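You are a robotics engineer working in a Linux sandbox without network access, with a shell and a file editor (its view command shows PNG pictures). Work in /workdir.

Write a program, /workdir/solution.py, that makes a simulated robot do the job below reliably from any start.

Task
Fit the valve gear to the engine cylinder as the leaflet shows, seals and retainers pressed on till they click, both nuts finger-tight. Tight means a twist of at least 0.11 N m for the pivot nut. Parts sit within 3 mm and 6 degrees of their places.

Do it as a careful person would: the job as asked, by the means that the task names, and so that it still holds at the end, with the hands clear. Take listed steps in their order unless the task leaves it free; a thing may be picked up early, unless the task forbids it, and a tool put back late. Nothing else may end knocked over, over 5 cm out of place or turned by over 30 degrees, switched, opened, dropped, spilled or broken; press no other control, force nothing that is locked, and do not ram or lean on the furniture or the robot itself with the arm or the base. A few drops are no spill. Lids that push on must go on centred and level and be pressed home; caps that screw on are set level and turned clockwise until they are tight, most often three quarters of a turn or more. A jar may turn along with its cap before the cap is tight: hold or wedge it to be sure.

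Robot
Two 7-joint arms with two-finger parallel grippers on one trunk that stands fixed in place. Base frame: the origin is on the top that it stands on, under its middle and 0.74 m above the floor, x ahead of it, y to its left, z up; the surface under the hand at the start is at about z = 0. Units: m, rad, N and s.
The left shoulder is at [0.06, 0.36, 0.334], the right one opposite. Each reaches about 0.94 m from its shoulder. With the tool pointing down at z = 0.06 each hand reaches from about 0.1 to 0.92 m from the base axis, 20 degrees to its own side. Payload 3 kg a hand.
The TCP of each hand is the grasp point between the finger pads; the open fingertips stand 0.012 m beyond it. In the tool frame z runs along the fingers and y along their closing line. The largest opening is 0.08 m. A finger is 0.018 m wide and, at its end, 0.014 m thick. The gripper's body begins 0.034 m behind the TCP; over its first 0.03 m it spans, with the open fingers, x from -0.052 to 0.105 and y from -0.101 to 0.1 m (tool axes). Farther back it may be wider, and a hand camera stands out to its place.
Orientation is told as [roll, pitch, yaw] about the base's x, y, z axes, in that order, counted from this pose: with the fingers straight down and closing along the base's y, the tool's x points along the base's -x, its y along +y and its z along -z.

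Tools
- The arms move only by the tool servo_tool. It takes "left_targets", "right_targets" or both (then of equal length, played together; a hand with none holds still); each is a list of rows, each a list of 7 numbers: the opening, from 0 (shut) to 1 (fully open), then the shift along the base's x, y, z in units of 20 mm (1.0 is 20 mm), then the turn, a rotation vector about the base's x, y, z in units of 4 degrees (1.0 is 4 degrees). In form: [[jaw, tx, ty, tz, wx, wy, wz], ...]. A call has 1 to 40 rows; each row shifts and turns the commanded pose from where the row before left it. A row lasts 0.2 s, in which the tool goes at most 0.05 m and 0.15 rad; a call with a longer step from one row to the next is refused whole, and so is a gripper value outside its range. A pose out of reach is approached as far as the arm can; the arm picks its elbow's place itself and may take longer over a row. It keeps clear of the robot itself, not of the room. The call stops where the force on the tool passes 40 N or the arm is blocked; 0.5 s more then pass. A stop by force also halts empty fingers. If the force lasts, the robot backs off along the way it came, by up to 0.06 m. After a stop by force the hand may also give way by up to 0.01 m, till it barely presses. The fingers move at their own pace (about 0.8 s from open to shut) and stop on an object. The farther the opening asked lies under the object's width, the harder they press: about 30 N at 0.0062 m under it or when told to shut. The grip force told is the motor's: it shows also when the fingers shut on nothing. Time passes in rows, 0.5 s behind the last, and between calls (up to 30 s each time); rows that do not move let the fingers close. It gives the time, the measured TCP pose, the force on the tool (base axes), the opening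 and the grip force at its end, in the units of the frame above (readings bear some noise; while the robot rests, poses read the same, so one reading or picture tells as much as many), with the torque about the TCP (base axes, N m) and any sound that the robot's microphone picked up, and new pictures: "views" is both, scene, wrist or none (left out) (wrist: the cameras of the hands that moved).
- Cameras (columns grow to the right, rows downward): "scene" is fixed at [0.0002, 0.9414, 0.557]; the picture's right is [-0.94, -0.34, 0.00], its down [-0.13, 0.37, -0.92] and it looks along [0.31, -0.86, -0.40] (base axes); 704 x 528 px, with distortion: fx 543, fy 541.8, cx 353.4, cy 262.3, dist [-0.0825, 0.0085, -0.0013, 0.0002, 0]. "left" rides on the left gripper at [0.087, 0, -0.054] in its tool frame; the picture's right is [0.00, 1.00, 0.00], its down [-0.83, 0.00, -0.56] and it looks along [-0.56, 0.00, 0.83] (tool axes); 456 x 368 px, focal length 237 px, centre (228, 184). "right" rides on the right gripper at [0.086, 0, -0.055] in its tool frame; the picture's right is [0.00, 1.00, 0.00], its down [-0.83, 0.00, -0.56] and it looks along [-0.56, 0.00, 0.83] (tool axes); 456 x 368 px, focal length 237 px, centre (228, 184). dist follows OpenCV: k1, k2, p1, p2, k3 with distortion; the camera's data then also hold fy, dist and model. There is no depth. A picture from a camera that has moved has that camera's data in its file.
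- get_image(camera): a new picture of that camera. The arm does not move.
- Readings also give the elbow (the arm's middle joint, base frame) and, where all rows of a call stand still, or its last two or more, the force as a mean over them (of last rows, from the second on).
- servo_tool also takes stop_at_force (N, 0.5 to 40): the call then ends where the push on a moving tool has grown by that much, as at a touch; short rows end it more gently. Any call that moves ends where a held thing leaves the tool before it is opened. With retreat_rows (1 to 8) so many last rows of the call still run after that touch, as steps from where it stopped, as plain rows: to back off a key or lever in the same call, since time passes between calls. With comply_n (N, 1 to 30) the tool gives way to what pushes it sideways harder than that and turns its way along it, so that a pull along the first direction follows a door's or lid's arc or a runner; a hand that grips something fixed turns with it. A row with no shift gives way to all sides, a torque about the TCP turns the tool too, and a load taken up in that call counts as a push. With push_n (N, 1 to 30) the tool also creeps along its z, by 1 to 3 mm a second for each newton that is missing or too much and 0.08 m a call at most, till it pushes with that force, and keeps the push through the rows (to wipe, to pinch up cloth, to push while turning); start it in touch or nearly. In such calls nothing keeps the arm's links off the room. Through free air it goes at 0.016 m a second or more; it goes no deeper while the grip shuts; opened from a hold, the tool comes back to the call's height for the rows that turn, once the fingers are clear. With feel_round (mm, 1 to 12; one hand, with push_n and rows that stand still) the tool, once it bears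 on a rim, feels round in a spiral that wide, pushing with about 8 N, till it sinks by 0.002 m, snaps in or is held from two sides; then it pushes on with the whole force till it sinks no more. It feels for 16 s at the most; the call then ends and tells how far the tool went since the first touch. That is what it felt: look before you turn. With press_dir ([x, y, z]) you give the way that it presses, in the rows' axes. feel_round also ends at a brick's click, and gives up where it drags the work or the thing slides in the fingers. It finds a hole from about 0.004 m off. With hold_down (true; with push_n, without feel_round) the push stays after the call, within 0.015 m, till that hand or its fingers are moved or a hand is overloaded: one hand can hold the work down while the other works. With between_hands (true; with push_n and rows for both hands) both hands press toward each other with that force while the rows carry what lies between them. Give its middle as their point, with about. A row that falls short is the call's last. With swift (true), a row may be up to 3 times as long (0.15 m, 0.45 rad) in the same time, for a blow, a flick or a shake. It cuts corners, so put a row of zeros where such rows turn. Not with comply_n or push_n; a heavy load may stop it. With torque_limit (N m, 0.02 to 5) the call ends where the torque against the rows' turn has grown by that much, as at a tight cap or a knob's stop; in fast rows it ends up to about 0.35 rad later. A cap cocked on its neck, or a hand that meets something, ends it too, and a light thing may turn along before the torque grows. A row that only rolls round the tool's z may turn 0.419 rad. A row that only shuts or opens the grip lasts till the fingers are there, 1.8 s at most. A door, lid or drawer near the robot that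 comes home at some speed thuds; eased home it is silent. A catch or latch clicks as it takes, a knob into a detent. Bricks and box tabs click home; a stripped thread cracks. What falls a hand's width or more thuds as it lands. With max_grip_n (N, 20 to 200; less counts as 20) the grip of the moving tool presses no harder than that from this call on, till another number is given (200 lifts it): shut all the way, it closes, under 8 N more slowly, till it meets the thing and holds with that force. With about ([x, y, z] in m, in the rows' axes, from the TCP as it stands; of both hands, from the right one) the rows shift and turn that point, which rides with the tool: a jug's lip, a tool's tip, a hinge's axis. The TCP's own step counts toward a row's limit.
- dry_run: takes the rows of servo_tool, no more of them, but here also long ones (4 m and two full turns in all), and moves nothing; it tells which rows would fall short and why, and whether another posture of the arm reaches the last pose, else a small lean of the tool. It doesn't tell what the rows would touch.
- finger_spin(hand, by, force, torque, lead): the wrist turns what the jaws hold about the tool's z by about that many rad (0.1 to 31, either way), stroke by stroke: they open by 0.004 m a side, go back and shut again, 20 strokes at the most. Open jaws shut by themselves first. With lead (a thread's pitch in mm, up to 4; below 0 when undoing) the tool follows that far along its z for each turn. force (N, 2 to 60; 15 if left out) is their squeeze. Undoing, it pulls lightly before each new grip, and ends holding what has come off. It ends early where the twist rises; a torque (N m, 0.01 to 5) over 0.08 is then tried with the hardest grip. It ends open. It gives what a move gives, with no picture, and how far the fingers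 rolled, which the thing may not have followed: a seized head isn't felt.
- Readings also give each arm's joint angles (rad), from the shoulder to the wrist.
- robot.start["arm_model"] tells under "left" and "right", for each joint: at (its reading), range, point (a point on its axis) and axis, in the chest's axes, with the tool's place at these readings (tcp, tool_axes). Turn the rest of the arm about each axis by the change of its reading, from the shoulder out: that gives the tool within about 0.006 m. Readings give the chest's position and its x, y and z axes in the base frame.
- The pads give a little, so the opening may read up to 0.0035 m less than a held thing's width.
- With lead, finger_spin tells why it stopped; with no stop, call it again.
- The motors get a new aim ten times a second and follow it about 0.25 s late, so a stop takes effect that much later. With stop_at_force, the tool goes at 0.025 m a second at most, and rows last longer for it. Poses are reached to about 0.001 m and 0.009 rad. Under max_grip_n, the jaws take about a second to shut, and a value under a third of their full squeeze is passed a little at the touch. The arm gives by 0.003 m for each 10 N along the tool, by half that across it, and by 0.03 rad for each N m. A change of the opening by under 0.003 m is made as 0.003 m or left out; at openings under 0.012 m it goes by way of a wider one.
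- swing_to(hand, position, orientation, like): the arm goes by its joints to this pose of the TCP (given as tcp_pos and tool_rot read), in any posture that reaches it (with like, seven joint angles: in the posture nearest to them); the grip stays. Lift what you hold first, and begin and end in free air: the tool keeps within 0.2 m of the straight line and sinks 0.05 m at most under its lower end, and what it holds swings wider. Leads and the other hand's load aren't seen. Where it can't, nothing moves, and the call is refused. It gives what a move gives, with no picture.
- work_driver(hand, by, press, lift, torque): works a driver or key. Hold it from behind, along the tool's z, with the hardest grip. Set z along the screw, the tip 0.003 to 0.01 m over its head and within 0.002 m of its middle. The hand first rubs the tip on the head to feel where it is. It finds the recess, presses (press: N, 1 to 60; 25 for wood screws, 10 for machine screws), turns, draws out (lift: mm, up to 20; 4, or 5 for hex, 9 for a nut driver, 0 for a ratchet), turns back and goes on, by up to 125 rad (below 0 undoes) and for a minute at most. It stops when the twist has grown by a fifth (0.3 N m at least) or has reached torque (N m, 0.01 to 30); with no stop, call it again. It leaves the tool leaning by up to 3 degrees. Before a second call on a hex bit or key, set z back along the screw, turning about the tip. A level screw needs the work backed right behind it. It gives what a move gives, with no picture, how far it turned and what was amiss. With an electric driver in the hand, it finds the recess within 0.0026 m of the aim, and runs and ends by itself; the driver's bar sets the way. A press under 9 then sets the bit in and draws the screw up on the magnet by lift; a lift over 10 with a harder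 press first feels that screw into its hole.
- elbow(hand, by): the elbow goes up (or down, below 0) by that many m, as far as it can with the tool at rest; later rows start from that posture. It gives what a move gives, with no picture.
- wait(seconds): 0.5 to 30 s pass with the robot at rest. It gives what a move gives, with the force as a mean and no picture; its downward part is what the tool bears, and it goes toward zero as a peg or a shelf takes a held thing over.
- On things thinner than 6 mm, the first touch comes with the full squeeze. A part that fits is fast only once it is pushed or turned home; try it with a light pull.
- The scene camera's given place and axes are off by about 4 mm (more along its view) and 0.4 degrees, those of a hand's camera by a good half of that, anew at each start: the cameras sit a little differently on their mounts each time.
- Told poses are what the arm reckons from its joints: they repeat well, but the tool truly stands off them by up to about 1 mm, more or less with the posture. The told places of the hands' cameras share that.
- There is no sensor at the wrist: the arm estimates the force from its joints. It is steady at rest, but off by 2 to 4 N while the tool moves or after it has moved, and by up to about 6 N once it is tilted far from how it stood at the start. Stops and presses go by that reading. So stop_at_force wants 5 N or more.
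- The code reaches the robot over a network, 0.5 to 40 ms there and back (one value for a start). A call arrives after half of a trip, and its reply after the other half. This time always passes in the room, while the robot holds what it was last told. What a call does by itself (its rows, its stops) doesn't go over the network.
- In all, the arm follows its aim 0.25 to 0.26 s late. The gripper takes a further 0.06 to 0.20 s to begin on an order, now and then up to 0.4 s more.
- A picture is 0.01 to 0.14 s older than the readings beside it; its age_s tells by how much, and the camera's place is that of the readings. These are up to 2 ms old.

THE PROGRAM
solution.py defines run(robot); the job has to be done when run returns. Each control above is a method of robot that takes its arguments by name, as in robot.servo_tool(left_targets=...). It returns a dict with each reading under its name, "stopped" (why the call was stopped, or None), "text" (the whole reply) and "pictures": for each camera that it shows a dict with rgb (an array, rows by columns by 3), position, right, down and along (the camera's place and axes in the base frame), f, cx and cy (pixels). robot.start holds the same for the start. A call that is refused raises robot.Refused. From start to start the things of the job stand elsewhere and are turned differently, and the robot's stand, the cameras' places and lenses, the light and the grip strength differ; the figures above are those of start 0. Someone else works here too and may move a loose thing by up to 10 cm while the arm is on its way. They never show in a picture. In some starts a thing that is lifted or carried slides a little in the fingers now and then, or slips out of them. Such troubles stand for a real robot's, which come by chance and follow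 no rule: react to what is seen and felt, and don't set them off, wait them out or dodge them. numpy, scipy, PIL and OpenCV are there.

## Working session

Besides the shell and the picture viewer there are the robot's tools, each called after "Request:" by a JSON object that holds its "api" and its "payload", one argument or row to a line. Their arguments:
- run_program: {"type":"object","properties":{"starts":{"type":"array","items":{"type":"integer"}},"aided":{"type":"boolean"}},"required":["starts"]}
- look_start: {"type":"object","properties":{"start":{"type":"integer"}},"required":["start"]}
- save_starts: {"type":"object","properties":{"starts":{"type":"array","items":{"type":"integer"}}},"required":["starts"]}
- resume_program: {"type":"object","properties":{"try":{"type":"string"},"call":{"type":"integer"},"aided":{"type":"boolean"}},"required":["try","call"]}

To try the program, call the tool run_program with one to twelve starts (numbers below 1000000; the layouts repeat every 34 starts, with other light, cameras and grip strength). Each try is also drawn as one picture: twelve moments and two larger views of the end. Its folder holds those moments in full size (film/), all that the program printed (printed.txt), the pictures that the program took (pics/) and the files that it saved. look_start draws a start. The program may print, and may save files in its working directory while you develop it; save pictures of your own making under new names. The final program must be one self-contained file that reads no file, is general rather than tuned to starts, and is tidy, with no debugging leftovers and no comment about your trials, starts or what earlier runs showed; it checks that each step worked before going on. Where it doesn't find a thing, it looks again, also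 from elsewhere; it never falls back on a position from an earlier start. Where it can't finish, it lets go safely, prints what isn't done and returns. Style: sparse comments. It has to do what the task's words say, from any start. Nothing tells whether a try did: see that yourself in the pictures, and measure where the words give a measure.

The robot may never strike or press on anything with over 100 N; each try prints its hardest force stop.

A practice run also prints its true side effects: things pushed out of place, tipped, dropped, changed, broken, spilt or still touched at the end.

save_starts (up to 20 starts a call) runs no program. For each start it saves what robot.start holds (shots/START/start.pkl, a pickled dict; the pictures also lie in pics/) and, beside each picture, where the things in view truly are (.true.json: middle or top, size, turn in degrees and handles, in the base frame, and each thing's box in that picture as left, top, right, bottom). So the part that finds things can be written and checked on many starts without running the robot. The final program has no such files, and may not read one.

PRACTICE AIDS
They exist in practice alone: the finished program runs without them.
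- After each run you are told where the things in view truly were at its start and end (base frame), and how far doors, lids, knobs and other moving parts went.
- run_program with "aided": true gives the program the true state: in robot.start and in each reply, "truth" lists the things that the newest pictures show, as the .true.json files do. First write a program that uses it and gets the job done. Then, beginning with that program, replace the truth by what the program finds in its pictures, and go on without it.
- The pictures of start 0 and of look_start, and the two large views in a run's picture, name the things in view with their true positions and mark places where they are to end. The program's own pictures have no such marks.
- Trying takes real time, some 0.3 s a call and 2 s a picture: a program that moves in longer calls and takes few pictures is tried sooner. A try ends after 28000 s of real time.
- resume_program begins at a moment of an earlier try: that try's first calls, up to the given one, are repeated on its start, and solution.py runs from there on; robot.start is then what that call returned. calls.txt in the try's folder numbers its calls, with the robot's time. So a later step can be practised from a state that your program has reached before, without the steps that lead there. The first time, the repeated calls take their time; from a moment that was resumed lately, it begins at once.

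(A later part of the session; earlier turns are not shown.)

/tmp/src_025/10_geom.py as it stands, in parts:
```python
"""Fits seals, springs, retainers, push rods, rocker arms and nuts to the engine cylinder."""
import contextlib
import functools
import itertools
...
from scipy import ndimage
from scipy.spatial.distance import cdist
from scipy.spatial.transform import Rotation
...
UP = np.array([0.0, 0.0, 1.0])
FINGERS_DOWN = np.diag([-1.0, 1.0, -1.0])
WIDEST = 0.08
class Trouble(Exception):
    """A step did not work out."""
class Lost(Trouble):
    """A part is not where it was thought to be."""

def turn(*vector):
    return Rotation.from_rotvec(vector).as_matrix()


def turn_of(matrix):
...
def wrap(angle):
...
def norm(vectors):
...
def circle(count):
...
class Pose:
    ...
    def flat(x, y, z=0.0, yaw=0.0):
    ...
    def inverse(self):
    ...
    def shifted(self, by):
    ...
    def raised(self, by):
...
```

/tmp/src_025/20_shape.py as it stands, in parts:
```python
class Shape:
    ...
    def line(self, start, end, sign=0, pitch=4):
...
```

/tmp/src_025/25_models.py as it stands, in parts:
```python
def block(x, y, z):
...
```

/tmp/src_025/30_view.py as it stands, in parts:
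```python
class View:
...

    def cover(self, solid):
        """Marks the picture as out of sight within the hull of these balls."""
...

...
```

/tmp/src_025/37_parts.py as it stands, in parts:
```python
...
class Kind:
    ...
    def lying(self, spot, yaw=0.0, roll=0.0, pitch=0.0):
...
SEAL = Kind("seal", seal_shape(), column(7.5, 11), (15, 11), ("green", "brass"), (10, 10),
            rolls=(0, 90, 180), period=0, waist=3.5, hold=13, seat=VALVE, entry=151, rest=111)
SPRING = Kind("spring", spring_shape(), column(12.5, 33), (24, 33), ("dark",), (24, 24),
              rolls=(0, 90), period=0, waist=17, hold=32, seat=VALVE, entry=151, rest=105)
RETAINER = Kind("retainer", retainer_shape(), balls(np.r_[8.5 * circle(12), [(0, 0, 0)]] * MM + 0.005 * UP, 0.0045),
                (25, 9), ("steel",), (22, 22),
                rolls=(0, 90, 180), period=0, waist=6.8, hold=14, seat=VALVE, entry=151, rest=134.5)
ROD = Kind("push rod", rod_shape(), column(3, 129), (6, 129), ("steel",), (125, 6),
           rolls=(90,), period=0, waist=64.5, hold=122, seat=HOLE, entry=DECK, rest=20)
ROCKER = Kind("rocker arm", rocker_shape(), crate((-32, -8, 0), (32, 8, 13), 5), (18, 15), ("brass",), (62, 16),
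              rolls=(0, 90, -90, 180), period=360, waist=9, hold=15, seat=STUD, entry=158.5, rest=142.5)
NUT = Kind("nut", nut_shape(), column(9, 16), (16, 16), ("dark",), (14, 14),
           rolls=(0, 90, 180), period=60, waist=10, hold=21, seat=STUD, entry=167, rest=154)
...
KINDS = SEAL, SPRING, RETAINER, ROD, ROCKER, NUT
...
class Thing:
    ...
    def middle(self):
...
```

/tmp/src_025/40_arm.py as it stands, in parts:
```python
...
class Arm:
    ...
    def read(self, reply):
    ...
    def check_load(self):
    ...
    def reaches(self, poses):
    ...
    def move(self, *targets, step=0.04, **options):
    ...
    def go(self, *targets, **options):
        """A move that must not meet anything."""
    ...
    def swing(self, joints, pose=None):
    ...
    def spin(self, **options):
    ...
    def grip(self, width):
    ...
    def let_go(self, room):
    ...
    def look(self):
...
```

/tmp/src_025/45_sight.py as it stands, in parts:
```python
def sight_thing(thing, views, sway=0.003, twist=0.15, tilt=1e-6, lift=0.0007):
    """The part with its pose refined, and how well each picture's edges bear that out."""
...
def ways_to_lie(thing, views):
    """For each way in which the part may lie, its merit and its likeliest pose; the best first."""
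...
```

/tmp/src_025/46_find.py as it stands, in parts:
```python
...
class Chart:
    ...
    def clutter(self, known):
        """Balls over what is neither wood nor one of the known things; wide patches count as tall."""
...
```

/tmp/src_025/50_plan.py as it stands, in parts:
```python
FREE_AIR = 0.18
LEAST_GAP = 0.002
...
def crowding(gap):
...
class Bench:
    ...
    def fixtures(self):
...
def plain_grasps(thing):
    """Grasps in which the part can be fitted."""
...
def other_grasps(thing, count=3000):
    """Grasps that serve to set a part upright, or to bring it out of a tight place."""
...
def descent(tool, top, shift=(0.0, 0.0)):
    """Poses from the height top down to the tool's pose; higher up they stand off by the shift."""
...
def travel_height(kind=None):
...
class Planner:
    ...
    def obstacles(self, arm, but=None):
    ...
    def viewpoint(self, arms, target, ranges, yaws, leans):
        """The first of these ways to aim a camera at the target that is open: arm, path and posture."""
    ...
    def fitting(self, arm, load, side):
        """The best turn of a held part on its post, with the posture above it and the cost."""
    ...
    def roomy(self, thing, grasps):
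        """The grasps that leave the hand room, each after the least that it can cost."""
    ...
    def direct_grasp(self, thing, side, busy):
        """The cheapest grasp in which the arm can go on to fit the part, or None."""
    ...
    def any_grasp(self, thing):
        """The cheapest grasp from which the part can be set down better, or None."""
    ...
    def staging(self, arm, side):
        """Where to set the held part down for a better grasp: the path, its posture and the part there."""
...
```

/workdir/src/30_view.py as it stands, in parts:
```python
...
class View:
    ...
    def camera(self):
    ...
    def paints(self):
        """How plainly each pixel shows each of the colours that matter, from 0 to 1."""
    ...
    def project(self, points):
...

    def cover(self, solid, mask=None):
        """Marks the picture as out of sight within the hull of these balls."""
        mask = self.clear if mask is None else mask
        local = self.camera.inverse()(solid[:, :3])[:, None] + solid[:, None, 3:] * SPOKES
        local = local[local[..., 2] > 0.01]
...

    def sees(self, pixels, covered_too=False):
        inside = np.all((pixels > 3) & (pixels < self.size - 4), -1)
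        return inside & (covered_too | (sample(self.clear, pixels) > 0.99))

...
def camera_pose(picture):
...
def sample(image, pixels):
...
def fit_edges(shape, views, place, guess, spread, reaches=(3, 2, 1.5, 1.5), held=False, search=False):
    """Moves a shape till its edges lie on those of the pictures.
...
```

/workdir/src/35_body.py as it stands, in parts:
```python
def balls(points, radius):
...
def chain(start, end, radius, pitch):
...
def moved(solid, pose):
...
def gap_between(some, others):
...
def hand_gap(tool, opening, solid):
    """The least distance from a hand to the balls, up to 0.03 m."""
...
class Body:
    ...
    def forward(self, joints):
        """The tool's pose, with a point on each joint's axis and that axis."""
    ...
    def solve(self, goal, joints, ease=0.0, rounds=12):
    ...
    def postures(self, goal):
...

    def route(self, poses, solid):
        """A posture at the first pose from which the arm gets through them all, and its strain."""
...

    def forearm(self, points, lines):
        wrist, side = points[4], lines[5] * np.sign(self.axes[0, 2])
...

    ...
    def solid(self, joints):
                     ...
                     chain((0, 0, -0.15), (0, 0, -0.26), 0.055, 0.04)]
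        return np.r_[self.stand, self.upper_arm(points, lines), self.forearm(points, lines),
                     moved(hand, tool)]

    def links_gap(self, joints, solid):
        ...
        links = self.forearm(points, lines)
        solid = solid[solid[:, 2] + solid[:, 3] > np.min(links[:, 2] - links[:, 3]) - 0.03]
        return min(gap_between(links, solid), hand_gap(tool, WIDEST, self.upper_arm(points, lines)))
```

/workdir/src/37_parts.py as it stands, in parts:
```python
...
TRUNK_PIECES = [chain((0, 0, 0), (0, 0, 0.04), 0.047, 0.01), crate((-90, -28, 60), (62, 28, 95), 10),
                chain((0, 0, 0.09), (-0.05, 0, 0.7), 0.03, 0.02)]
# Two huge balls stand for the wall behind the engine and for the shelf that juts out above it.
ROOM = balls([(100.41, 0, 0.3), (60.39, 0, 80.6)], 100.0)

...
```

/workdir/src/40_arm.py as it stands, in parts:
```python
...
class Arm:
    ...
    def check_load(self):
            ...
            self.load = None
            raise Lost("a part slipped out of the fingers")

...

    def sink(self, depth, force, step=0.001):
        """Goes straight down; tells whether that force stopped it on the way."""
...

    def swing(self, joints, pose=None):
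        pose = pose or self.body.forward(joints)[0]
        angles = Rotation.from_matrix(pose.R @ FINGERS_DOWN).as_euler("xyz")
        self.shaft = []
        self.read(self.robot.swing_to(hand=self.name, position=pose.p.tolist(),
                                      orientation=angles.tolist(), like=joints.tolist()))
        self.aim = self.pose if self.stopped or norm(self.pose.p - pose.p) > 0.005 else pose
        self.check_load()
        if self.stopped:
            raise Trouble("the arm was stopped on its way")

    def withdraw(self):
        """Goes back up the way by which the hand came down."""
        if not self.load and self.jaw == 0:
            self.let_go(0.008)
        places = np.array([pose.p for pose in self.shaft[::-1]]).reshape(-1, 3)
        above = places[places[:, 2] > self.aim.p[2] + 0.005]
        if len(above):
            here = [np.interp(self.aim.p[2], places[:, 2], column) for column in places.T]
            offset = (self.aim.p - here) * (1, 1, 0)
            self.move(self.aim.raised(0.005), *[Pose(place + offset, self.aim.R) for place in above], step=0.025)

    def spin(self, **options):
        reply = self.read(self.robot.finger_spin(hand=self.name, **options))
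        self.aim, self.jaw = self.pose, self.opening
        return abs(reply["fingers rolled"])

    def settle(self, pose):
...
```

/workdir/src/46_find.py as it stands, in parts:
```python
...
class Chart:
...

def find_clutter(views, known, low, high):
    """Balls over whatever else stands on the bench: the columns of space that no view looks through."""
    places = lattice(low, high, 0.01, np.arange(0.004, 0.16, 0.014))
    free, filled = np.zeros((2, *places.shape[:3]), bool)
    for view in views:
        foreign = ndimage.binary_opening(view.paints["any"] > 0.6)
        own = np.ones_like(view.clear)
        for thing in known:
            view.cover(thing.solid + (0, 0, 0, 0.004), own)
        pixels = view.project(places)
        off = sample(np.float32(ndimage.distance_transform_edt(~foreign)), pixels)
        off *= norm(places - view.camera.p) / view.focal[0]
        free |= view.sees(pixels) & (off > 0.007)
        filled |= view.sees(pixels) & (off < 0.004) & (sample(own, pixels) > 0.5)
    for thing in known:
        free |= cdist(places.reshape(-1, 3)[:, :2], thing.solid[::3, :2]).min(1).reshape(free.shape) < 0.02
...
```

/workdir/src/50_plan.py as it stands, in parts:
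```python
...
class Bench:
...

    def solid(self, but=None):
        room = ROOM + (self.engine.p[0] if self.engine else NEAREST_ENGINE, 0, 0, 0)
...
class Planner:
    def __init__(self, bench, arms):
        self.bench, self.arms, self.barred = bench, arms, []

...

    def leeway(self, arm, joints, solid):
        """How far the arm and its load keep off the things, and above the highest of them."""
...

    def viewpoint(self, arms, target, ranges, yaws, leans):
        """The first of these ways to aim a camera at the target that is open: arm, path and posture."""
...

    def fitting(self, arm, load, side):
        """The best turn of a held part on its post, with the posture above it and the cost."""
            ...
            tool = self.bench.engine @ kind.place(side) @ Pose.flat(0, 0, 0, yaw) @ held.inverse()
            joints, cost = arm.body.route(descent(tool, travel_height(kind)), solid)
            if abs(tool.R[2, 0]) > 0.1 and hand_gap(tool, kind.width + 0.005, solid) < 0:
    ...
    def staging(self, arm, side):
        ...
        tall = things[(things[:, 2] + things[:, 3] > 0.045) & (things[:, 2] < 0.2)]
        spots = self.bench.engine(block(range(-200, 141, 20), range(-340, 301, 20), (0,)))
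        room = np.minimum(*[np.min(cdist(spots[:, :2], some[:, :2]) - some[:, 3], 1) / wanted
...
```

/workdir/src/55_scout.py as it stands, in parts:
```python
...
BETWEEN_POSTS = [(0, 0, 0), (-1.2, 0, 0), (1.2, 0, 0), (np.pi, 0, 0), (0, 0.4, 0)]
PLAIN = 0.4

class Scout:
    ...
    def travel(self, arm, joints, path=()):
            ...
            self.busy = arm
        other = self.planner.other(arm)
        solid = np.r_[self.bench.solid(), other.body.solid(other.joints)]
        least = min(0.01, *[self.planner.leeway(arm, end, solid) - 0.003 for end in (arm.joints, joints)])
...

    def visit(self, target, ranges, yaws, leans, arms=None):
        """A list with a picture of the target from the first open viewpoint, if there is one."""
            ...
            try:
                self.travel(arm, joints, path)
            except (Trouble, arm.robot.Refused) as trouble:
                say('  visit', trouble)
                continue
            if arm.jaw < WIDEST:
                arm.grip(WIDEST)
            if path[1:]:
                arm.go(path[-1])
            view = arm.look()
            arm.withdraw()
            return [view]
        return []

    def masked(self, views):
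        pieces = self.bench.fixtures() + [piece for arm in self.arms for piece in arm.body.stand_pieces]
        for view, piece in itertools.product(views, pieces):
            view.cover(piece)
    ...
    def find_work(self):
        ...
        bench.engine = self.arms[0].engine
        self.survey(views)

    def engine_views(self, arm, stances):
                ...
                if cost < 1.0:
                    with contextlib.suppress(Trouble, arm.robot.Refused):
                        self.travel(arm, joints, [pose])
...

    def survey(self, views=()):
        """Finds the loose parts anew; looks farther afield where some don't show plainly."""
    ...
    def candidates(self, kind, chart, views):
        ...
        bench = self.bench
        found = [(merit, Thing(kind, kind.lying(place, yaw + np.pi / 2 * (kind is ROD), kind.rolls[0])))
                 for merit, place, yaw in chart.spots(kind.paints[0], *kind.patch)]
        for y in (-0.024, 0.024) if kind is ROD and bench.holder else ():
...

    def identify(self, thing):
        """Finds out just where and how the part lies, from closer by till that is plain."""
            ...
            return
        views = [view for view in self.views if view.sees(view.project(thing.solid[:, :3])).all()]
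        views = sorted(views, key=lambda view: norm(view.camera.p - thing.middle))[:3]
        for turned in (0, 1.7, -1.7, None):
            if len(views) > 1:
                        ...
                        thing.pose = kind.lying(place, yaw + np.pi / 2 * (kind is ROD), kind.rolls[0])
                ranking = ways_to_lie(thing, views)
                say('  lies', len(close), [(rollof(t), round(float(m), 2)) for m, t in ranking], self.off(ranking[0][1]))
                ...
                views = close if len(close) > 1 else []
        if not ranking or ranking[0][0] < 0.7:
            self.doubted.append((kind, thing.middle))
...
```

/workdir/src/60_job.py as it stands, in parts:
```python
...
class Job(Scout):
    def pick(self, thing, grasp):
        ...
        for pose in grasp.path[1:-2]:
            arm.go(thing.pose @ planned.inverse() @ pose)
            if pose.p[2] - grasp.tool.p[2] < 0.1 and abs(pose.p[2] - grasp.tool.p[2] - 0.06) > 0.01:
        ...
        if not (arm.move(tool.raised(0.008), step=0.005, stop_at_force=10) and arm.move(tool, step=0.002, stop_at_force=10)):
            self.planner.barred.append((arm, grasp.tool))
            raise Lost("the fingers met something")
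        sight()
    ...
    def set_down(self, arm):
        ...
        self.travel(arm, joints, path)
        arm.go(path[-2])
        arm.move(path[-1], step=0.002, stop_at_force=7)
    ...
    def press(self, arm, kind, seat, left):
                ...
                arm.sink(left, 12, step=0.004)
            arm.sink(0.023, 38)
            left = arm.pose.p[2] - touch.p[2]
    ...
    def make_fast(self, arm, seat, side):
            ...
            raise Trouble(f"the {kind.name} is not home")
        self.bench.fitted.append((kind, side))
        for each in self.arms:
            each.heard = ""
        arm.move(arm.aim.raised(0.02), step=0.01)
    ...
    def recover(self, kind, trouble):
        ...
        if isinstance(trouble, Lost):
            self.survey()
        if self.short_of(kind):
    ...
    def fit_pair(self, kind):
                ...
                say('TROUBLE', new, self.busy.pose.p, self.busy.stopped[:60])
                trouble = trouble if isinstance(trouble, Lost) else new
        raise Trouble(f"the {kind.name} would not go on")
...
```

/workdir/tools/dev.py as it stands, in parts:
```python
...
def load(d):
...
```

```bash
cd /workdir && cat > /tmp/s1.py <<'EOF'
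exec(open('/workdir/tools/dev.py').read())
for d in sorted(glob.glob('/workdir/runs/0[12]?_*')):
    if not os.path.exists(d+'/rec.pkl'): continue
    try: st,log=read_rec(d)
    except Exception: continue
    grips=0; out=[]; held={}
    for i,(n,k,o) in enumerate(log):
        for h in('left','right'):
            if h+'_grip_width' not in o: continue
            w=o[h+'_grip_width']; shut=k.get(h+'_targets',[[1]])[-1][0]==0 if n=='servo_tool' and h+'_targets' in k else None
            if shut and h not in held and w>.003: held[h]=(i,o['t'],np.array(o[h+'_tcp_pos']),w); grips+=1
            elif h in held and (w<.002 or 'left the tool' in (o.get('stopped') or '')):
                g=held.pop(h); out.append('w%.0f dt%.1f dz%.2f dxy%.2f %s'%(g[3]*1000,o['t']-g[1],o[h+'_tcp_pos'][2]-g[2][2],norm((o[h+'_tcp_pos']-g[2])[:2]),n[:5]))
            elif h in held and (shut is False or n=='finger_spin'): held.pop(h)
    if grips>3: print(d[-11:],grips,out)
EOF
OMP_NUM_THREADS=1 python3 /tmp/s1.py
```

```text
/015_start2 5 []
/017_start2 13 []
/018_start1 13 []
018_start12 5 ['w24 dt1.2 dz0.10 dxy0.00 servo']
/018_start3 15 []
/018_start6 8 ['w24 dt3.4 dz0.27 dxy0.02 swing']
/018_start7 14 []
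020_start34 7 []
020_start55 10 []
022_start16 4 []
024_start35 13 []
024_start41 20 ['w23 dt1.7 dz0.09 dxy0.00 servo', 'w17 dt5.2 dz0.21 dxy0.20 swing', 'w15 dt1.9 dz0.10 dxy0.00 servo']
025_start71 16 ['w5 dt1.6 dz0.08 dxy0.00 servo']
025_start73 14 []
025_start74 14 []
025_start77 14 ['w5 dt1.5 dz0.08 dxy0.00 servo', 'w17 dt1.8 dz0.09 dxy0.00 servo', 'w17 dt1.7 dz0.08 dxy0.00 servo']
025_start78 12 ['w5 dt1.4 dz0.07 dxy0.00 servo']
025_start79 16 []
025_start80 14 []
025_start81 12 []
```

```bash
cd /workdir && cat > /tmp/c4.py <<'EOF'
exec(open('/workdir/tools/dev.py').read())
def all_sets():
    for fn in sorted(glob.glob('/tmp/sets/*.pkl')):
        job,V,T=load_set(fn); yield fn[10:-4],job,V,T
for name,job,V,T in all_sets():
    b=job.bench; true=b.holder; h=find_holder(V,b.engine)
    h2=best_placed(HOLDER,V,[true.shifted((.001,.001,0))])
    sup=lambda p:fit_edges(HOLDER,V,lambda values,view:view.camera.inverse()@Pose.flat(*values),(*p.p,p.yaw),(1e-5,)*4,(2,))[1]
    out=[name,len(V),h and ((h.p-true.p)*1000).round(),h and sup(h).sum().round(2),h2 and ((h2.p-true.p)*1000).round(),h2 and sup(h2).sum().round(2)]
    b.holder=h2 or true; job.masked(V)
    for y in(-.024,.024):
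        r,s=sight_thing(Thing(ROD,b.holder@Pose((0,y,.006))),V,.002,1e-6)
        out+=['|',any(t['name']=='push rod' and norm(t['centre']-r.middle)<.01 for t in T),np.sort(s)[::-1][:3]]
    print(*out)
EOF
OMP_NUM_THREADS=1 python3 /tmp/c4.py | sed 's/  */ /g'
```

```text
024_35_4 14 [-0. 0. -0.] 4.93 [-0. 0. -0.] 4.74 | True [0.49 0. 0. ] | True [0.86 0.75 0.74]
024_41_194 14 [-2. -0. 0.] 3.08 [-2. -0. 0.] 3.0 | True [0.44 0. 0. ] | True [0.79 0.57 0.39]
024_41_4 14 [-1. -0. -0.] 3.73 [-1. -0. -0.] 3.51 | True [0.53 0. 0. ] | True [0.66 0.62 0.48]
024_41_524 6 [-1. 0. -0.] 1.42 [-0. -0. -0.] 1.4 | False [0.03 0. 0. ] | False [0.08 0.06 0. ]
024_41_60 14 [-1. -0. 0.] 3.03 [-1. -0. -0.] 2.66 | True [0.53 0. 0. ] | True [0.79 0.45 0.35]
024_41_724 6 [ 0. 0. -1.] 1.83 [ 0. 0. -1.] 1.82 | False [0.02 0. 0. ] | False [0.07 0.06 0. ]
025_71_304 6 [ 3. -0. 2.] 1.21 [3. 0. 2.] 1.07 | True [0.44 0. 0. ] | False [0.07 0.05 0. ]
025_71_4 8 [3. 0. 2.] 2.09 [1. 0. 2.] 1.89 | True [0.49 0. 0. ] | True [0.71 0.61 0. ]
025_73_203 6 [-1. -1. 0.] 1.13 [-1. -1. 0.] 1.09 | True [0.44 0. 0. ] | True [0.56 0.51 0. ]
025_73_4 8 [-2. -1. 0.] 2.11 [-2. -1. 0.] 2.1 | True [0.44 0.13 0. ] | True [0.79 0.44 0. ]
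025_74_164 14 [1. 1. 1.] 2.23 [1. 1. 1.] 2.23 | True [0.38 0. 0. ] | True [0.48 0.38 0.18]
025_74_3 8 [-0. -0. -1.] 2.5 [-0. -0. -1.] 2.5 | True [0.33 0. 0. ] | True [0.6 0.34 0. ]
025_76_4 14 [-0. -0. -0.] 3.29 [-0. -0. -0.] 3.36 | True [0.36 0.19 0. ] | True [0.3 0.23 0.17]
025_77_313 6 [ 1. -0. 0.] 1.32 [ 1. -0. 0.] 1.35 | True [0.54 0. 0. ] | False [0.33 0.01 0. ]
025_77_4 8 [-2. -0. 0.] 2.82 [-2. -0. 0.] 2.82 | True [0.44 0. 0. ] | True [0.8 0.44 0. ]
025_77_407 12 [ 0. -0. -0.] 2.84 [ 0. -0. -0.] 2.77 | False [0.05 0. 0. ] | False [0.03 0.01 0.01]
025_78_122 14 [-2. 1. -0.] 2.83 [-2. 1. -0.] 2.78 | True [0.29 0. 0. ] | True [0.58 0.43 0.32]
025_78_4 8 [-1. 1. 0.] 2.54 [-1. 1. 0.] 2.54 | True [0.38 0. 0. ] | True [0.54 0.41 0. ]
025_78_401 14 [-1. 9. -1.] 2.34 [-1. 1. -1.] 3.36 | True [0.85 0. 0. ] | False [0.14 0.03 0. ]
025_79_226 14 [ 1. -1. -1.] 3.8 [ 1. -1. -1.] 3.74 | True [0.49 0.05 0. ] | True [0.82 0.68 0.62]
025_79_268 14 [0. 0. 0.] 2.67 [0. 0. 0.] 2.67 | True [0.74 0.63 0. ] | True [0.58 0.5 0.21]
025_79_3 14 [ 0. -1. -1.] 4.88 [ 0. -1. -1.] 4.9 | True [0.44 0.13 0. ] | True [0.77 0.65 0.43]
025_80_4 8 [ 0. -1. -0.] 2.17 [-1. -1. 0.] 2.32 | True [0.42 0. 0. ] | True [0.64 0.29 0. ]
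025_80_67 6 [ 1. -1. 0.] 1.23 [ 1. -1. 0.] 1.3 | True [0.33 0. 0. ] | True [0.57 0.34 0. ]
025_81_3 8 [-1. -1. -0.] 2.96 [-1. -1. -0.] 2.96 | True [0.58 0. 0. ] | True [0.67 0.63 0. ]
025_82_138 14 [ 0. 0. -0.] 2.66 [ 0. 0. -0.] 2.66 | True [0.19 0. 0. ] | True [0.53 0.27 0.26]
025_82_201 14 [ 1. 0. -0.] 3.07 [ 1. 0. -0.] 3.06 | True [0.8 0. 0. ] | True [0.65 0.26 0. ]
025_82_273 14 [ 1. -0. -1.] 2.52 [ 1. -0. -1.] 2.59 | True [0.66 0.19 0. ] | True [0.69 0.43 0.29]
025_82_321 6 [-1. 1. 0.] 0.66 [-1. 1. 0.] 0.66 | True [0. 0. 0.] | True [0.36 0. 0. ]
025_82_4 14 [ 0. 0. -1.] 3.4 [ 0. 0. -1.] 3.4 | True [0.14 0.04 0. ] | True [0.57 0.3 0.2 ]
```

```bash
cd /workdir && python3 - <<'EOF'
def sub(p, *pairs):
    s=open(p).read()
    for a,b in pairs:
        if isinstance(a,tuple):
            i=s.index(a[0]); j=s.index(a[1],i) if a[1] else len(s); s=s[:i]+b+s[j:]
        else:
            assert a in s,(p,a); s=s.replace(a,b)
    open(p,'w').write(s)
open('tools/sub.py','w').write('''def sub(p, *pairs):
    s=open(p).read()
    for a,b in pairs:
        if isinstance(a,tuple):
            i=s.index(a[0]); j=s.index(a[1],i) if a[1] else len(s); s=s[:i]+b+s[j:]
        else:
            assert a in s,(p,a); s=s.replace(a,b)
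    open(p,'w').write(s)
''')
sub('src/10_geom.py',('import contextlib\n','import collections\nimport contextlib\n'),
 ('from scipy.spatial.distance','from scipy.spatial import KDTree\nfrom scipy.spatial.distance'),
 ('def turn(*vector)','class Slip(Lost):\n    """A part has left the fingers."""\n\n\ndef turn(*vector)'))
sub('src/35_body.py',
 (('    def route(self','    def forearm'),'''    def routes(self, poses, solid):
        """Postures at the first pose from which the arm gets through them all, with their strain."""
        for joints in self.postures(poses[-1]):
            slack = 0.3
            for pose in poses[::-1]:
                joints = self.solve(pose, joints)
                if joints is None or self.links_gap(joints, solid) < 0.005:
                    break
                slack = min(slack, self.slack(joints).min())
            else:
                if slack > 0.04:
                    yield joints, (0.3 - slack) / 0.3 + 0.2 * abs(joints[2])

    def stages(self, start, end):
        """The way between two postures, cut into swings that keep the tool near a straight line."""
        first, *middle, last = [self.forward(joints)[0].p for joints in np.linspace(start, end, 5)]
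        bulges = middle - np.linspace(first, last, 5)[1:-1]
        if norm(bulges).max() < 0.14 and bulges[:, 2].min() > -0.035:
            return [end]
        return self.stages(start, (start + end) / 2) + self.stages((start + end) / 2, end)

'''),
 ('''        return np.r_[self.stand, self.upper_arm(points, lines), self.forearm(points, lines),
                     moved(hand, tool)]''','''        return np.r_[self.stand, self.upper_arm(points, lines), self.forearm(points, lines),
                     moved(hand, tool)] + (0, 0, 0, 0.008)'''),
 (('        solid = solid[solid[:, 2] + solid[:, 3] > np.min(links',None),'''        lowest = np.min(links[:, 2] - links[:, 3])
        return min(lowest - 0.015, gap_between(links, solid[solid[:, 2] + solid[:, 3] > lowest - 0.03]),
                   hand_gap(tool, WIDEST, self.upper_arm(points, lines)) - 0.015)
'''))
sub('src/37_parts.py',('(-0.05, 0, 0.7), 0.03, 0.02)','(-0.05, 0, 0.7), 0.04, 0.02)'),
 ("ROOM = balls(","AIR_FLOOR = balls((0.3, 0, -999.83), 1000.0)\nROOM = balls("))
sub('src/40_arm.py',('raise Lost("a part slipped','raise Slip("a part slipped'),
 (('    def swing(self','    def spin('),'''    def swing(self, joints, pose=None):
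        """Goes by the joints to the posture; tells whether it got there."""
        pose = pose or self.body.forward(joints)[0]
        angles = Rotation.from_matrix(pose.R @ FINGERS_DOWN).as_euler("xyz")
        try:
            self.read(self.robot.swing_to(hand=self.name, position=pose.p.tolist(),
                                          orientation=angles.tolist(), like=joints.tolist()))
        except self.robot.Refused:
            say('  refused', self.name, self.joints, joints)
            return False
        self.aim = self.pose if self.stopped or norm(self.pose.p - pose.p) > 0.005 else pose
        self.shaft = []
        self.check_load()
        return not self.stopped

    def withdraw(self):
        """Goes back up the way by which the hand came down."""
        if not self.load and self.jaw == 0:
            self.let_go(0.008)
        places = np.array([pose.p for pose in self.shaft[::-1]]).reshape(-1, 3)
        above = places[places[:, 2] > self.aim.p[2] + 0.005]
        if len(above):
            here = [np.interp(self.aim.p[2], places[:, 2], column) for column in places.T]
            offset = (self.aim.p - here) * (1, 1, 0)
            self.move(self.aim.raised(0.005), *[Pose(place + offset, self.aim.R) for place in above], step=0.025)

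'''),
 ('''    def sink(self''','''    def creep(self, *targets):
        """The same among the things on the bench, ready to stop at a touch."""
        self.go(*targets, step=0.02, stop_at_force=14)

    def sink(self'''))
sub('src/46_find.py',
 (('def find_clutter',None),'''def find_clutter(views, known, low, high):
    """Balls over what else stands on the bench: the columns of space that no view looks through."""
    places = lattice(low, high, 0.01, np.arange(0.004, 0.16, 0.014))
    free, filled = np.zeros((2, *places.shape[:3]), bool)
    for view in views:
        pixels, plain = view.project(places), ~ndimage.binary_opening(view.paints["any"] > 0.6)
        off = sample(np.float32(ndimage.distance_transform_edt(plain)), pixels)
        off *= norm(places - view.camera.p) / view.focal[0]
        free |= view.sees(pixels) & (off > 0.007)
        filled |= view.sees(pixels) & (off < 0.004)
    for solid in known:
        free |= KDTree(solid[:, :2]).query(places[:, :, :1, :2])[0] < 0.02 + solid[:, 3].max()
    taken = np.logical_and.accumulate(~free, 2) & filled[..., :1]
    return balls(places[taken & ~ndimage.binary_erosion(taken)], 0.002)
'''))
sub('src/30_view.py',('''    def cover(self, solid, mask=None):''','''    def cover(self, solid):'''),('        mask = self.clear if mask is None else mask\n',''),('(mask, ','(self.clear, '))
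sub('src/50_plan.py',
 ('''    def solid(self, but=None):''','''    def suspect(self):
        """The space above the clutter, where thin things may stand unseen."""
        feet = self.clutter[self.clutter[:, 2] < 0.01][::2, :3]
        return np.vstack([balls(feet + lift * UP, 0.025) for lift in (0.045, 0.09)])

    def solid(self, but=None):'''),
 ('self.bench, self.arms, self.barred = bench, arms, []','self.bench, self.arms = bench, arms\n        self.attempt, self.failures = None, collections.deque(maxlen=16)'),
 (('    def leeway(','    def viewpoint('),'''    def note_failure(self):
        """Makes the last choice of arm, pose and posture, and those like it, dearer."""
        if self.attempt:
            self.failures.append(self.attempt)
        self.attempt = None

    def way(self, arm, end, shunned):
        """Postures through which the arm swings to the end in free air, or None."""
        body, other, chance = arm.body, self.other(arm), np.random.default_rng(0)
        solid = np.r_[self.bench.solid(), other.body.solid(other.joints), AIR_FLOOR]
        solid = solid[solid[:, 2] + solid[:, 3] > FREE_AIR - 0.04]

        def leeway(joints):
            tool = body.forward(joints)[0]
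            return min(hand_gap(tool, WIDEST, solid), body.links_gap(joints, solid),
                       gap_between(moved(arm.load.solid[::3], tool), solid) if arm.load else 1)

        def free(start, stop):
            return all(all(norm(joints - spot) > 0.07 for spot in shunned)
                       and leeway(joints) > min(0.01, *[gap + 0.01 * norm(joints - at) for at, gap in ends])
                       for joints in chance.permutation(np.linspace(start, stop, int(norm(stop - start) / 0.12) + 3)))

        ends = [(joints, leeway(joints) - 0.003) for joints in (arm.joints, end)]
        if free(arm.joints, end):
            return body.stages(arm.joints, end)
        trees = [[arm.joints]], [[end]]
        for spread in np.linspace(0.1, 0.8, 1500):
            first, last = (tree[chance.integers(len(tree))][-1] for tree in trees)
            via = first + chance.random() * (last - first) + chance.normal(0, spread, 7)
            tool = body.forward(via)[0]
            if body.slack(via).min() < 0.08 or tool.R[2, 2] > -0.3 or tool.p[2] > 0.65 or leeway(via) < 0.012:
                continue
            links = [next((stops + [via] for stops in sorted(tree, key=lambda stops: norm(stops[-1] - via))[:3]
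                           if free(stops[-1], via)), None) for tree in trees]
            if all(links):
                stops = [arm.joints]
                ahead = links[0][1:] + links[1][-2::-1]
                while ahead:
                    skip = next((k for k in range(len(ahead) - 1, 0, -1) if free(stops[-1], ahead[k])), 0)
                    stops, ahead = stops + body.stages(stops[-1], ahead[skip]), ahead[skip + 1:]
                return stops[1:]
            for tree, link in zip(trees, links):
                tree.extend([link] if link else [])
        return None

'''),
 (('    def route(self','    def fitting('),'''    def posture(self, arm, poses, solid, most=np.inf):
        """The best posture to start from and its cost, to which earlier failures add up to most."""
        best, goal = (None, np.inf), poses[-1]
        for joints, strain in arm.body.routes(poses, solid):
            strain += min(most, sum(0.5 + (norm(turn_of(tool.R @ goal.R.T)) < 0.2) for other, tool, at in self.failures
                                    if other is arm and norm((tool.p - goal.p)[:2]) < 0.04
                                    and np.abs(at - joints)[:4].max() < 0.8))
            best = min(best, (joints, strain), key=operator.itemgetter(1))
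            if best[1] < 0.3:
                break
        return best

    def route(self, arm, poses, opening, solid):
        """The same, with the cost of the hand's coming close to things."""
        near_hand, gap = np.r_[solid, arm.body.stand], np.inf
        for pose in poses[::-1]:
            gap = min(gap, hand_gap(pose, opening, near_hand))
            if gap < LEAST_GAP:
                return None, np.inf
        joints, strain = self.posture(arm, poses, solid)
        return joints, strain + crowding(gap) + 2 * (hand_gap(poses[-1], opening, self.bench.suspect()) < 0)

'''),
 ('arm.body.route(descent(tool, travel_height(kind)), solid)','self.posture(arm, descent(tool, travel_height(kind)), solid, 1.2)'),
 ('range(-340, 301, 20)','range(-280, 301, 20)'),
)
sub('src/55_scout.py',
 ('PLAIN = 0.4','PLAIN = 0.5'),
 (('        other = self.planner.other(arm)\n','    def visit('),'''        self.planner.attempt, shunned = path and (arm, path[-1], joints), []
        for _ in range(4):
            stops = self.planner.way(arm, joints, shunned)
            for via in stops or ():
                if not arm.swing(via, *path[:via is joints]):
                    shunned.append((arm.joints + via) / 2)
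                    break
            else:
                if stops and (not path[1:] or arm.reaches(path[1:])):
                    arm.shaft = path
                    return
                break
        self.planner.note_failure()
        raise Trouble("the arm can't get there")

'''),
 (('            try:\n                self.travel(arm, joints, path)','        return []'),'''            try:
                self.travel(arm, joints, path)
                if arm.jaw < WIDEST:
                    arm.grip(WIDEST)
                if path[1:]:
                    arm.creep(path[-1])
                return [arm.look()]
            except Trouble as trouble:
                say('  visit', trouble)
                self.planner.note_failure()
            finally:
                arm.withdraw()
'''),
 ('with contextlib.suppress(Trouble, arm.robot.Refused):','with contextlib.suppress(Trouble):'),
 (('    def survey(','    def identify('),'''    def survey(self, wanted, views=()):
        """Finds the loose parts anew; looks farther afield where the wanted ones don't show plainly."""
        bench, views, turned = self.bench, list(views), (0, 0, 0.9, -0.9)[self.surveys % 4]
        self.surveys += 1
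        self.views, standing = [], None
        low, high = (0, bench.engine.p[1] - 0.65), bench.engine.p[:2] + (0.4, 0.42)
        for targets in (SURVEY, OUTSKIRTS):
            for x, y in targets:
                views += self.visit(bench.engine((x, y, 0)), (0.33, 0.4), ALL_ROUND + turned, (0.6, 0.35, 0.1, 0.8))
            for view in views:
                view.clear = view.beside_fingers.copy()
            standing = standing or self.rods_in_holder(views)
            self.views = self.masked(views)
            chart = Chart(views, low, high)
            bench.loose = []
            for kind in SEAL, ROCKER, SPRING, NUT, RETAINER, ROD:
                if bench.free(kind):
                    found = self.candidates(kind, chart) + standing * (kind is ROD)
                    bench.loose += sorted(found, key=operator.attrgetter("merit"))[-len(bench.free(kind)):]
            bench.clutter = find_clutter(views, self.fixed_pieces() + [thing.solid for thing in bench.loose], low, high)
            say('survey', len(views), [(t.kind.name[:3], round(float(t.merit), 2), self.off(t)) for t in bench.loose], len(bench.clutter))
            if not self.short_of(wanted):
                break

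    def short_of(self, kind):
        found = [thing for thing in self.bench.loose if thing.kind is kind and thing.merit > PLAIN]
        return len(found) < len(self.bench.free(kind))

    def rods_in_holder(self, views):
        bench, close = self.bench, []
        if bench.free(ROD):
            bench.holder = find_holder(views, bench.engine) or bench.holder
            for yaw in (0.3, -0.4) if bench.holder else ():
                close += self.visit(bench.holder((0, 0, 0.07)), (0.28, 0.33), ALL_ROUND + yaw, (0, 0.25))
        if not close:
            return []
        bench.holder = best_placed(HOLDER, views + close, [bench.holder.shifted(by) for by in block(*[(-5, 0, 5)] * 2, (0,))]) or bench.holder
        fits = [sight_thing(Thing(ROD, bench.holder @ Pose((0, y, 0.006))), close, 0.002, 1e-6) for y in (-0.024, 0.024)]
        say('  holder', (bench.holder.p - bench.engine.p) * 1000, [support for rod, support in fits])
        return [Thing(ROD, rod.pose, 0.2 + support.mean() - self.doubt(rod)) for rod, support in fits]

    def doubt(self, thing):
        """What speaks against a part's being there: a place far out, or one that was tried in vain."""
        return 0.25 * (self.bench.engine.inverse()(thing.middle)[1] < -0.4) \\
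            + 0.15 * sum(kind is thing.kind and norm(place - thing.middle) < 0.015 for kind, place in self.doubted)

    def nearest_views(self, thing):
        views = [view for view in self.views if view.sees(view.project(thing.solid[:, :3])).mean() > 0.7]
        return sorted(views, key=lambda view: norm(view.camera.p - thing.middle))[:3]

    def candidates(self, kind, chart):
        """What may be parts of this kind, each rated by its colour and its edges."""
        spots = [(merit, Thing(kind, kind.lying(place, yaw, kind.rolls[0]))) for merit, place, yaw in chart.spots(kind)]
        spots = [(merit / 2 - self.doubt(thing), thing) for merit, thing in spots
                 if all(gap_between(balls(thing.middle, 0), other.solid) > 0.003 for other in self.bench.loose)]
        found = []
        for merit, thing in sorted(spots, key=operator.itemgetter(0))[-6:]:
            views = self.nearest_views(thing)
            yaws = np.arange(0, kind.period, kind.period / 2) if kind.period else [0]
            edges = [sight_thing(Thing(kind, thing.pose @ Pose.flat(0, 0, 0, yaw)), views)[1].mean() for yaw in yaws if views]
            found.append(Thing(kind, thing.pose, merit + max(edges, default=0.2) / 2))
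        return found

'''),
 ('''        views = [view for view in self.views if view.sees(view.project(thing.solid[:, :3])).all()]
        views = sorted(views, key=lambda view: norm(view.camera.p - thing.middle))[:3]
''','''        views = self.nearest_views(thing)
'''),
 ('chart.spots(kind.paints[0], *kind.patch)','chart.spots(kind)'),
 ('kind.lying(place, yaw + np.pi / 2 * (kind is ROD), kind.rolls[0])','kind.lying(place, yaw, kind.rolls[0])'),
 ('''        pieces = self.bench.fixtures() + [piece for arm in self.arms for piece in arm.body.stand_pieces]
        for view, piece in itertools.product(views, pieces):''','''        for view, piece in itertools.product(views, self.fixed_pieces()):'''),
 ('    def masked(','''    def fixed_pieces(self):
        return self.bench.fixtures() + [piece for arm in self.arms for piece in arm.body.stand_pieces]

    def masked('''),
 ('self.survey(views)','self.survey(KINDS[0], views)'),
 ('if not ranking or ranking[0][0] < 0.7:','if not ranking or ranking[0][0] < 0.7 or sight_thing(ranking[0][1], seen_in)[1].mean() < 0.36:'),
 ('ranking = ways_to_lie(thing, views)','ranking, seen_in = ways_to_lie(thing, views), views'),
)
sub('src/60_job.py',
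 ('            arm.go(thing.pose @ planned.inverse() @ pose)','            (arm.go if pose.p[2] > 0.14 else arm.creep)(thing.pose @ planned.inverse() @ pose)'),
 ('            self.planner.barred.append((arm, grasp.tool))\n',''),
 ('        arm.go(path[-2])','        arm.creep(path[-2])'),
 ('self.survey()','self.survey(kind)'),
 ('arm.sink(0.023, 38)','arm.sink(0.023, 34)'),
 ("                trouble = trouble if","                if not isinstance(new, Slip):\n                    self.planner.note_failure()\n                trouble = trouble if"),
 ("        self.bench.fitted.append((kind, side))\n","        self.bench.fitted.append((kind, side))\n        self.planner.attempt = None\n"),
)
EOF
grep -n "barred\|body.route(" src/*.py; sh tools/mk.sh
```

```text
(no output)
```

```bash
cd /workdir && cat > tools/plans.py <<'EOF'
"""plans every layout from the true places, without the robot"""
exec(open('/workdir/tools/dev.py').read())
import time
def layout(n):
    T=shot_truth(n)
    for d in glob.glob('/workdir/runs/0*_start%d'%n):
        if os.path.exists(d+'/log.pkl') and d in DATA: T=T+load(d)[2]
    job=Job(FakeRobot(n)); job.bench=job.planner.bench=truth_bench(T)
    for a in job.arms: a.joints=HOME.copy(); a.engine=job.bench and job.bench.engine
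    return job
if __name__=='__main__':
  for n in map(int,sys.argv[1:]):
    job=layout(n); b=job.bench; P=job.planner; t0=time.time(); out=[]
    if not b: print(n,'no truth'); continue
    def go(arm,q):
        if arm is not job.busy: go(job.busy,HOME); job.busy=arm
        t=time.time(); w=P.way(arm,q,[]); 
        if not w or time.time()-t>1.5: out.append('WAY%s(%.0fs)'%(w and len(w),time.time()-t))
        arm.joints=q; arm.pose=arm.body.forward(q)[0]
    for kind in KINDS:
        for th in [t for t in b.loose if t.kind is kind]:
            side=b.free(kind)[0]
            for _ in range(3):
                g=P.direct_grasp(th,side,job.busy) or P.any_grasp(th)
                if not g: out.append('NONE:%s%s'%(kind.name,((th.middle-b.engine.p)[:2]*1000).round())); break
                go(g.arm,g.joints); b.loose.remove(th); g.arm.load=g.load
                if g.direct:
                    go(g.arm,P.fitting(g.arm,g.load,side)[1]); out.append(g.arm.name[0]+('*' if abs(g.joints[2])>.9 else '')); g.arm.load=None; break
                g.arm.opening=g.width; s=P.staging(g.arm,side)
                if not s: out.append('NOSTAGE'); g.arm.load=None; break
                go(g.arm,s[1]); th=s[2]; b.loose.append(th); g.arm.load=None; out.append('stage-%s-%s(%.1f)'%(kind.name[:3],g.arm.name[0],g.cost))
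            b.fitted.append((kind,side))
    print(n,len(b.fitted),b.engine.p[:2],' '.join(out),'%.0fs'%(time.time()-t0),flush=True)
EOF
(OMP_NUM_THREADS=1 python3 tools/plans.py $(seq 0 16) > /tmp/p1.txt 2>&1 &  OMP_NUM_THREADS=1 python3 tools/plans.py $(seq 17 33) > /tmp/p2.txt 2>&1; wait); cat /tmp/p1.txt /tmp/p2.txt
```

```text
0 12 [0.34 0.08] r r r r r stage-ret-r(0.8) r r r r l l r 3s
1 12 [0.34 0.08] r r r stage-spr-r(0.7) r r r r r r l* l l 3s
2 12 [0.34 0.08] r stage-sea-r(0.4) r r r r stage-ret-r(0.3) r r r r l l r 5s
3 9 [0.34 0.08] stage-sea-r(0.8) l* l* r r r r r stage-roc-r(0.5) r l 17s
4 12 [0.34 0.38] r l l* l l NONE:retainer[-104.  -22.] r l r l* r stage-nut-r(0.0) l* 6s
5 10 [0.34 0.08] stage-sea-r(0.3) r r r r r r l stage-roc-l(0.8) l* l l 10s
6 12 [0.34 0.08] r l l stage-spr-r(0.7) r r r r r stage-roc-r(0.2) r l stage-nut-r(0.2) r* l 8s
7 12 [0.34 0.13] l r stage-spr-r(1.0) r r r r r r r* stage-roc-l(0.6) l l stage-nut-r(1.1) r 8s
8 12 [0.34 0.13] r stage-sea-r(0.5) r* l* l r stage-ret-l(1.7) l* l r stage-roc-r(0.5) r* r* r r 13s
9 12 [0.34 0.08] r r r r l* l* l l l l stage-nut-r(0.2) l l 4s
10 12 [0.34 0.08] r r r r r stage-ret-l(1.2) l* l l l l l r 4s
11 11 [0.34 0.08] r r stage-spr-l(0.4) l* stage-spr-r(1.7) r r r r r stage-roc-r(0.0) r l stage-nut-r(0.7) r 9s
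12 12 [0.34 0.13] r r r r r stage-ret-r(0.4) r* r r r r r r 3s
13 12 [0.34 0.08] l l* l r r r r r r l r stage-nut-r(0.5) r* 4s
14 11 [0.34 0.08] stage-sea-r(0.3) r r stage-spr-r(0.8) r r r r r r l r r 9s
15 11 [0.34 0.08] r r r stage-spr-r(0.4) r r r r r stage-roc-r(0.0) r l l 4s
16 12 [0.34 0.28] l* r stage-spr-l(0.4) l* stage-spr-l(1.4) l* stage-ret-r(0.4) r stage-ret-l(1.2) l* r r l* r r r 24s
17 12 [0.29 0.08] r r r stage-spr-r(0.2) r r stage-ret-l(1.4) r r r l l l r 10s
18 12 [0.34 0.08] r r r r r l* l l r stage-roc-l(0.7) l l l 7s
19 12 [0.34 0.08] stage-sea-r(1.8) l l* l r r r r r stage-roc-l(0.4) l* l l stage-nut-r(0.4) r* 11s
20 10 [0.34 0.08] r r stage-spr-l(0.6) l* stage-ret-r(0.4) l* r r r stage-roc-l(1.1) r r* r 19s
21 12 [0.34 0.13] l r r r r r r r r r* r r 2s
22 12 [0.34 0.08] r* r r r r r r r r* r r l 2s
23 11 [0.29 0.08] stage-sea-r(0.1) r r r r stage-ret-r(0.9) l* l r r stage-roc-l(1.1) r stage-nut-l(0.3) l l 10s
24 11 [0.34 0.13] r r r r stage-ret-l(1.1) l* r r r r* r r 5s
25 12 [0.34 0.38] l l* l* l r l r l NONE:rocker arm[-113.   71.] l* stage-nut-l(1.5) l* stage-nut-r(0.1) l* 16s
26 11 [0.34 0.18] stage-sea-r(0.5) r* r stage-spr-l(0.0) l* l stage-ret-l(1.2) l* r r r r stage-roc-r(0.9) r r 21s
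27 11 [0.34 0.08] r r r r r stage-ret-r(0.7) r r r stage-roc-r(0.0) r r r* 4s
28 12 [0.34 0.08] r r r r r r r r r r* stage-nut-l(1.2) r r 3s
29 10 [0.29 0.13] r r r stage-ret-l(0.2) l r r r r r* r 3s
30 12 [0.34 0.08] r r r r r l l l l* l l l 2s
31 12 [0.34 0.08] stage-sea-r(0.0) l r r r stage-ret-r(1.2) l l l l stage-roc-r(0.1) r* l l l 11s
32 10 [0.34 0.13] r l r r r stage-ret-l(0.6) r r r r* stage-roc-r(0.0) r 6s
33 12 [0.34 0.08] r r l* r r stage-ret-r(0.9) r r r r* stage-roc-l(1.6) l* stage-nut-r(0.9) r stage-nut-r(0.4) r* 9s
```

```bash
cd /workdir && cat > /tmp/d4.py <<'EOF'
__name__='x'; exec(open('/workdir/tools/plans.py').read())
import collections
for n,kind in((4,RETAINER),(25,ROCKER)):
    job=layout(n); b=job.bench; P=job.planner
    for k in KINDS[:KINDS.index(kind)]:
        b.loose=[t for t in b.loose if t.kind is not k]; b.fitted+=[(k,s) for s in SIDES]
    th=min([t for t in b.loose if t.kind is kind],key=lambda t:t.middle[0]+abs(t.middle[1]-.4))
    print(n,th.middle*1000,np.degrees(th.pose.yaw),[(t.kind.name[:3],(t.middle[:2]*1000).round()) for t in b.loose])
    opts=P.roomy(th,itertools.chain(plain_grasps(th),other_grasps(th,12000))); print(len(opts))
    for arm in job.arms:
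        solid=P.obstacles(arm,th); C=collections.Counter(); shown=0
        for bd,g in opts[::max(1,len(opts)//400)]:
            hg=hand_gap(g.tool,g.opening,np.r_[solid,arm.body.stand])
            if hg<LEAST_GAP: C['hand']+=1; continue
            Q=list(arm.body.postures(g.tool))
            if not Q: C['ik']+=1; continue
            gaps=[arm.body.links_gap(q,solid) for q in Q]
            if max(gaps)<.005: C['links %d'%(max(gaps)*100)]+=1; continue
            if P.route(arm,[g.tool],g.opening,solid)[0] is None: C['slack']+=1; continue
            C['ok']+=1; shown+=1
            if shown<5: print('  ',arm.name,round(bd,2),round(np.degrees(wrap(g.tool.yaw-np.pi))),np.arcsin(g.tool.R[2,0]).round(2),round(hg*1000),Q[np.argmax(gaps)])
        print(arm.name,dict(C))
EOF
OMP_NUM_THREADS=1 python3 /tmp/d4.py; python3 - <<'EOF'
import cv2,numpy as np
cv2.imwrite('/workdir/v/a.png',np.hstack([cv2.imread(f'/workdir/shots/{n}/pics/000_scene.png') for n in(4,25)]))
EOF
```

```text
4 [236.  358.    4.5] 43.0 [('pus', array([420., 204.])), ('roc', array([324., 223.])), ('pus', array([420., 156.])), ('ret', array([314., 688.])), ('nut', array([549., 161.])), ('ret', array([236., 358.])), ('nut', array([226., 302.])), ('roc', array([169.,  82.]))]
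2
left {'links 0': 2}
right {'hand': 2}
25 [227.  451.    7.5] -143.0 [('roc', array([227., 451.])), ('nut', array([168., 480.])), ('nut', array([354., 261.])), ('roc', array([163.,  70.]))]
209
   left 1.03 -160 -0.01 10 [-1.26  0.32  0.33  2.92 -2.18  0.13 -1.54]
   left 1.17 -163 -0.02 14 [-1.11  0.31  0.21  2.9  -2.21  0.09 -1.54]
   left 1.26 -164 -0.03 14 [-1.02  0.31  0.13  2.9  -2.17  0.07 -1.58]
   left 1.31 -166 -0.01 18 [-1.18  0.32  0.27  2.91 -2.22  0.11 -1.6 ]
left {'ok': 71, 'links -2': 36, 'links 0': 24, 'links -1': 29, 'links -3': 13, 'slack': 7, 'ik': 29}
right {'ik': 90, 'hand': 119}
```

View /workdir/v/a.png

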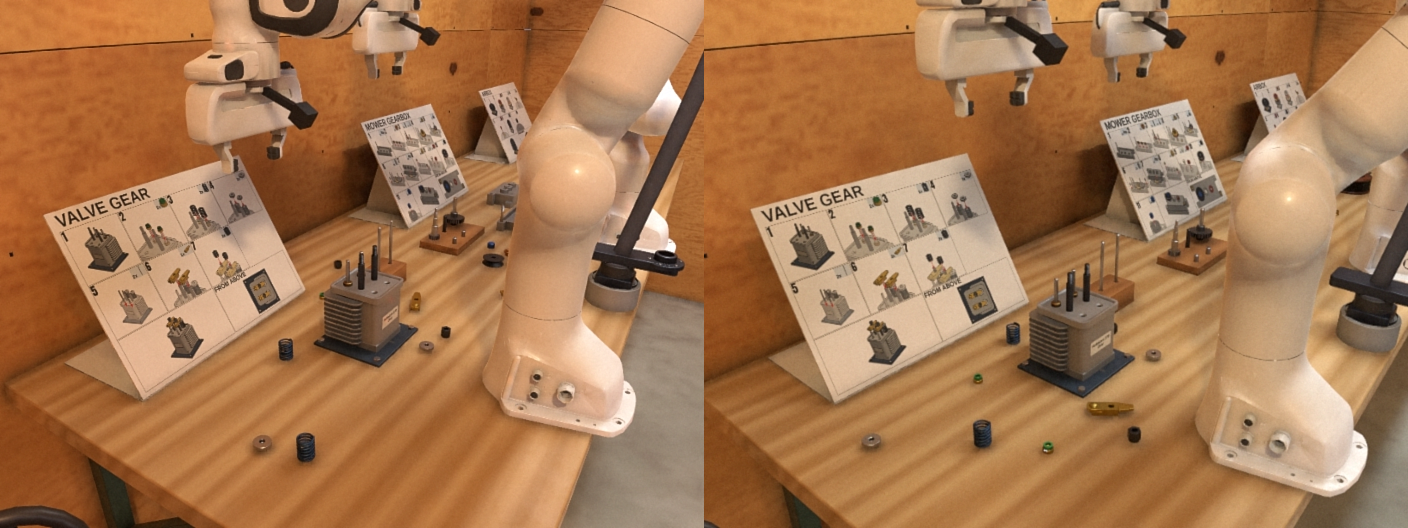

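```bash
cd /workdir && cat > /tmp/m1.py <<'EOF'
exec(open('/workdir/tools/dev.py').read())
out=[]
def rings(pr,im,y0):
    for z,r,c in((0,.072,(0,255,0)),(0,.101,(0,0,255)),(.07,.066,(0,255,0)),(.14,.056,(0,255,0)),(.26,.056,(0,255,0))):
        P=circle(60)*r+(.06,y0,z); cv2.polylines(im,[np.int32(pr(P)*8)],True,c,1,cv2.LINE_AA,3)
for n in range(34):
    st=FakeRobot(n).start; pic=st['pictures']['scene']; C=camera_pose(pic)
    K=np.array([[pic['f'],0,pic['cx']],[0,pic.get('fy',pic['f']),pic['cy']],[0,0,1]])
    pr=lambda P:cv2.projectPoints(C.inverse()(P),np.zeros(3),np.zeros(3),K,np.array(pic['dist']))[0][:,0]*2
    w=pr(np.array([(.06,.36,.09)]))[0]
    if 100<w[0]<1300 and 100<w[1]<900 and n in(4,25,16,20,11,26):
        im=cv2.resize(pic['rgb'][...,::-1].copy(),None,fx=2,fy=2,interpolation=cv2.INTER_CUBIC); rings(pr,im,.36)
        im=cv2.copyMakeBorder(im,250,250,250,250,0); x0,y0=np.int32(w)+250-220; out.append(im[y0:y0+440,x0:x0+440]); print(n,C.p)
out=out[:3]
for fn in glob.glob('/tmp/sets/025_82_4.pkl'):
    job,V,T=load_set(fn)
    for v in sorted(V,key=lambda v:norm(v.camera.p-(.15,.36,.3)))[:3]:
        im=np.uint8(v.smooth[...,::-1]).copy(); rings(v.project,im,.36); out.append(cv2.resize(im,(440,355))); out[-1]=cv2.copyMakeBorder(out[-1],0,85,0,0,0); print(v.camera.p)
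sheet(out,3)
EOF
OMP_NUM_THREADS=1 python3 /tmp/m1.py
```

```text
4 [-0.09  1.1   0.51]
11 [-0.07  1.22  0.55]
16 [0.05 1.02 0.57]
20 [-0.26  1.29  0.72]
25 [-0.18  1.07  0.55]
26 [-0.33 -0.37  0.35]
[0.21 0.33 0.33]
[0.34 0.21 0.33]
[0.33 0.35 0.5 ]
```

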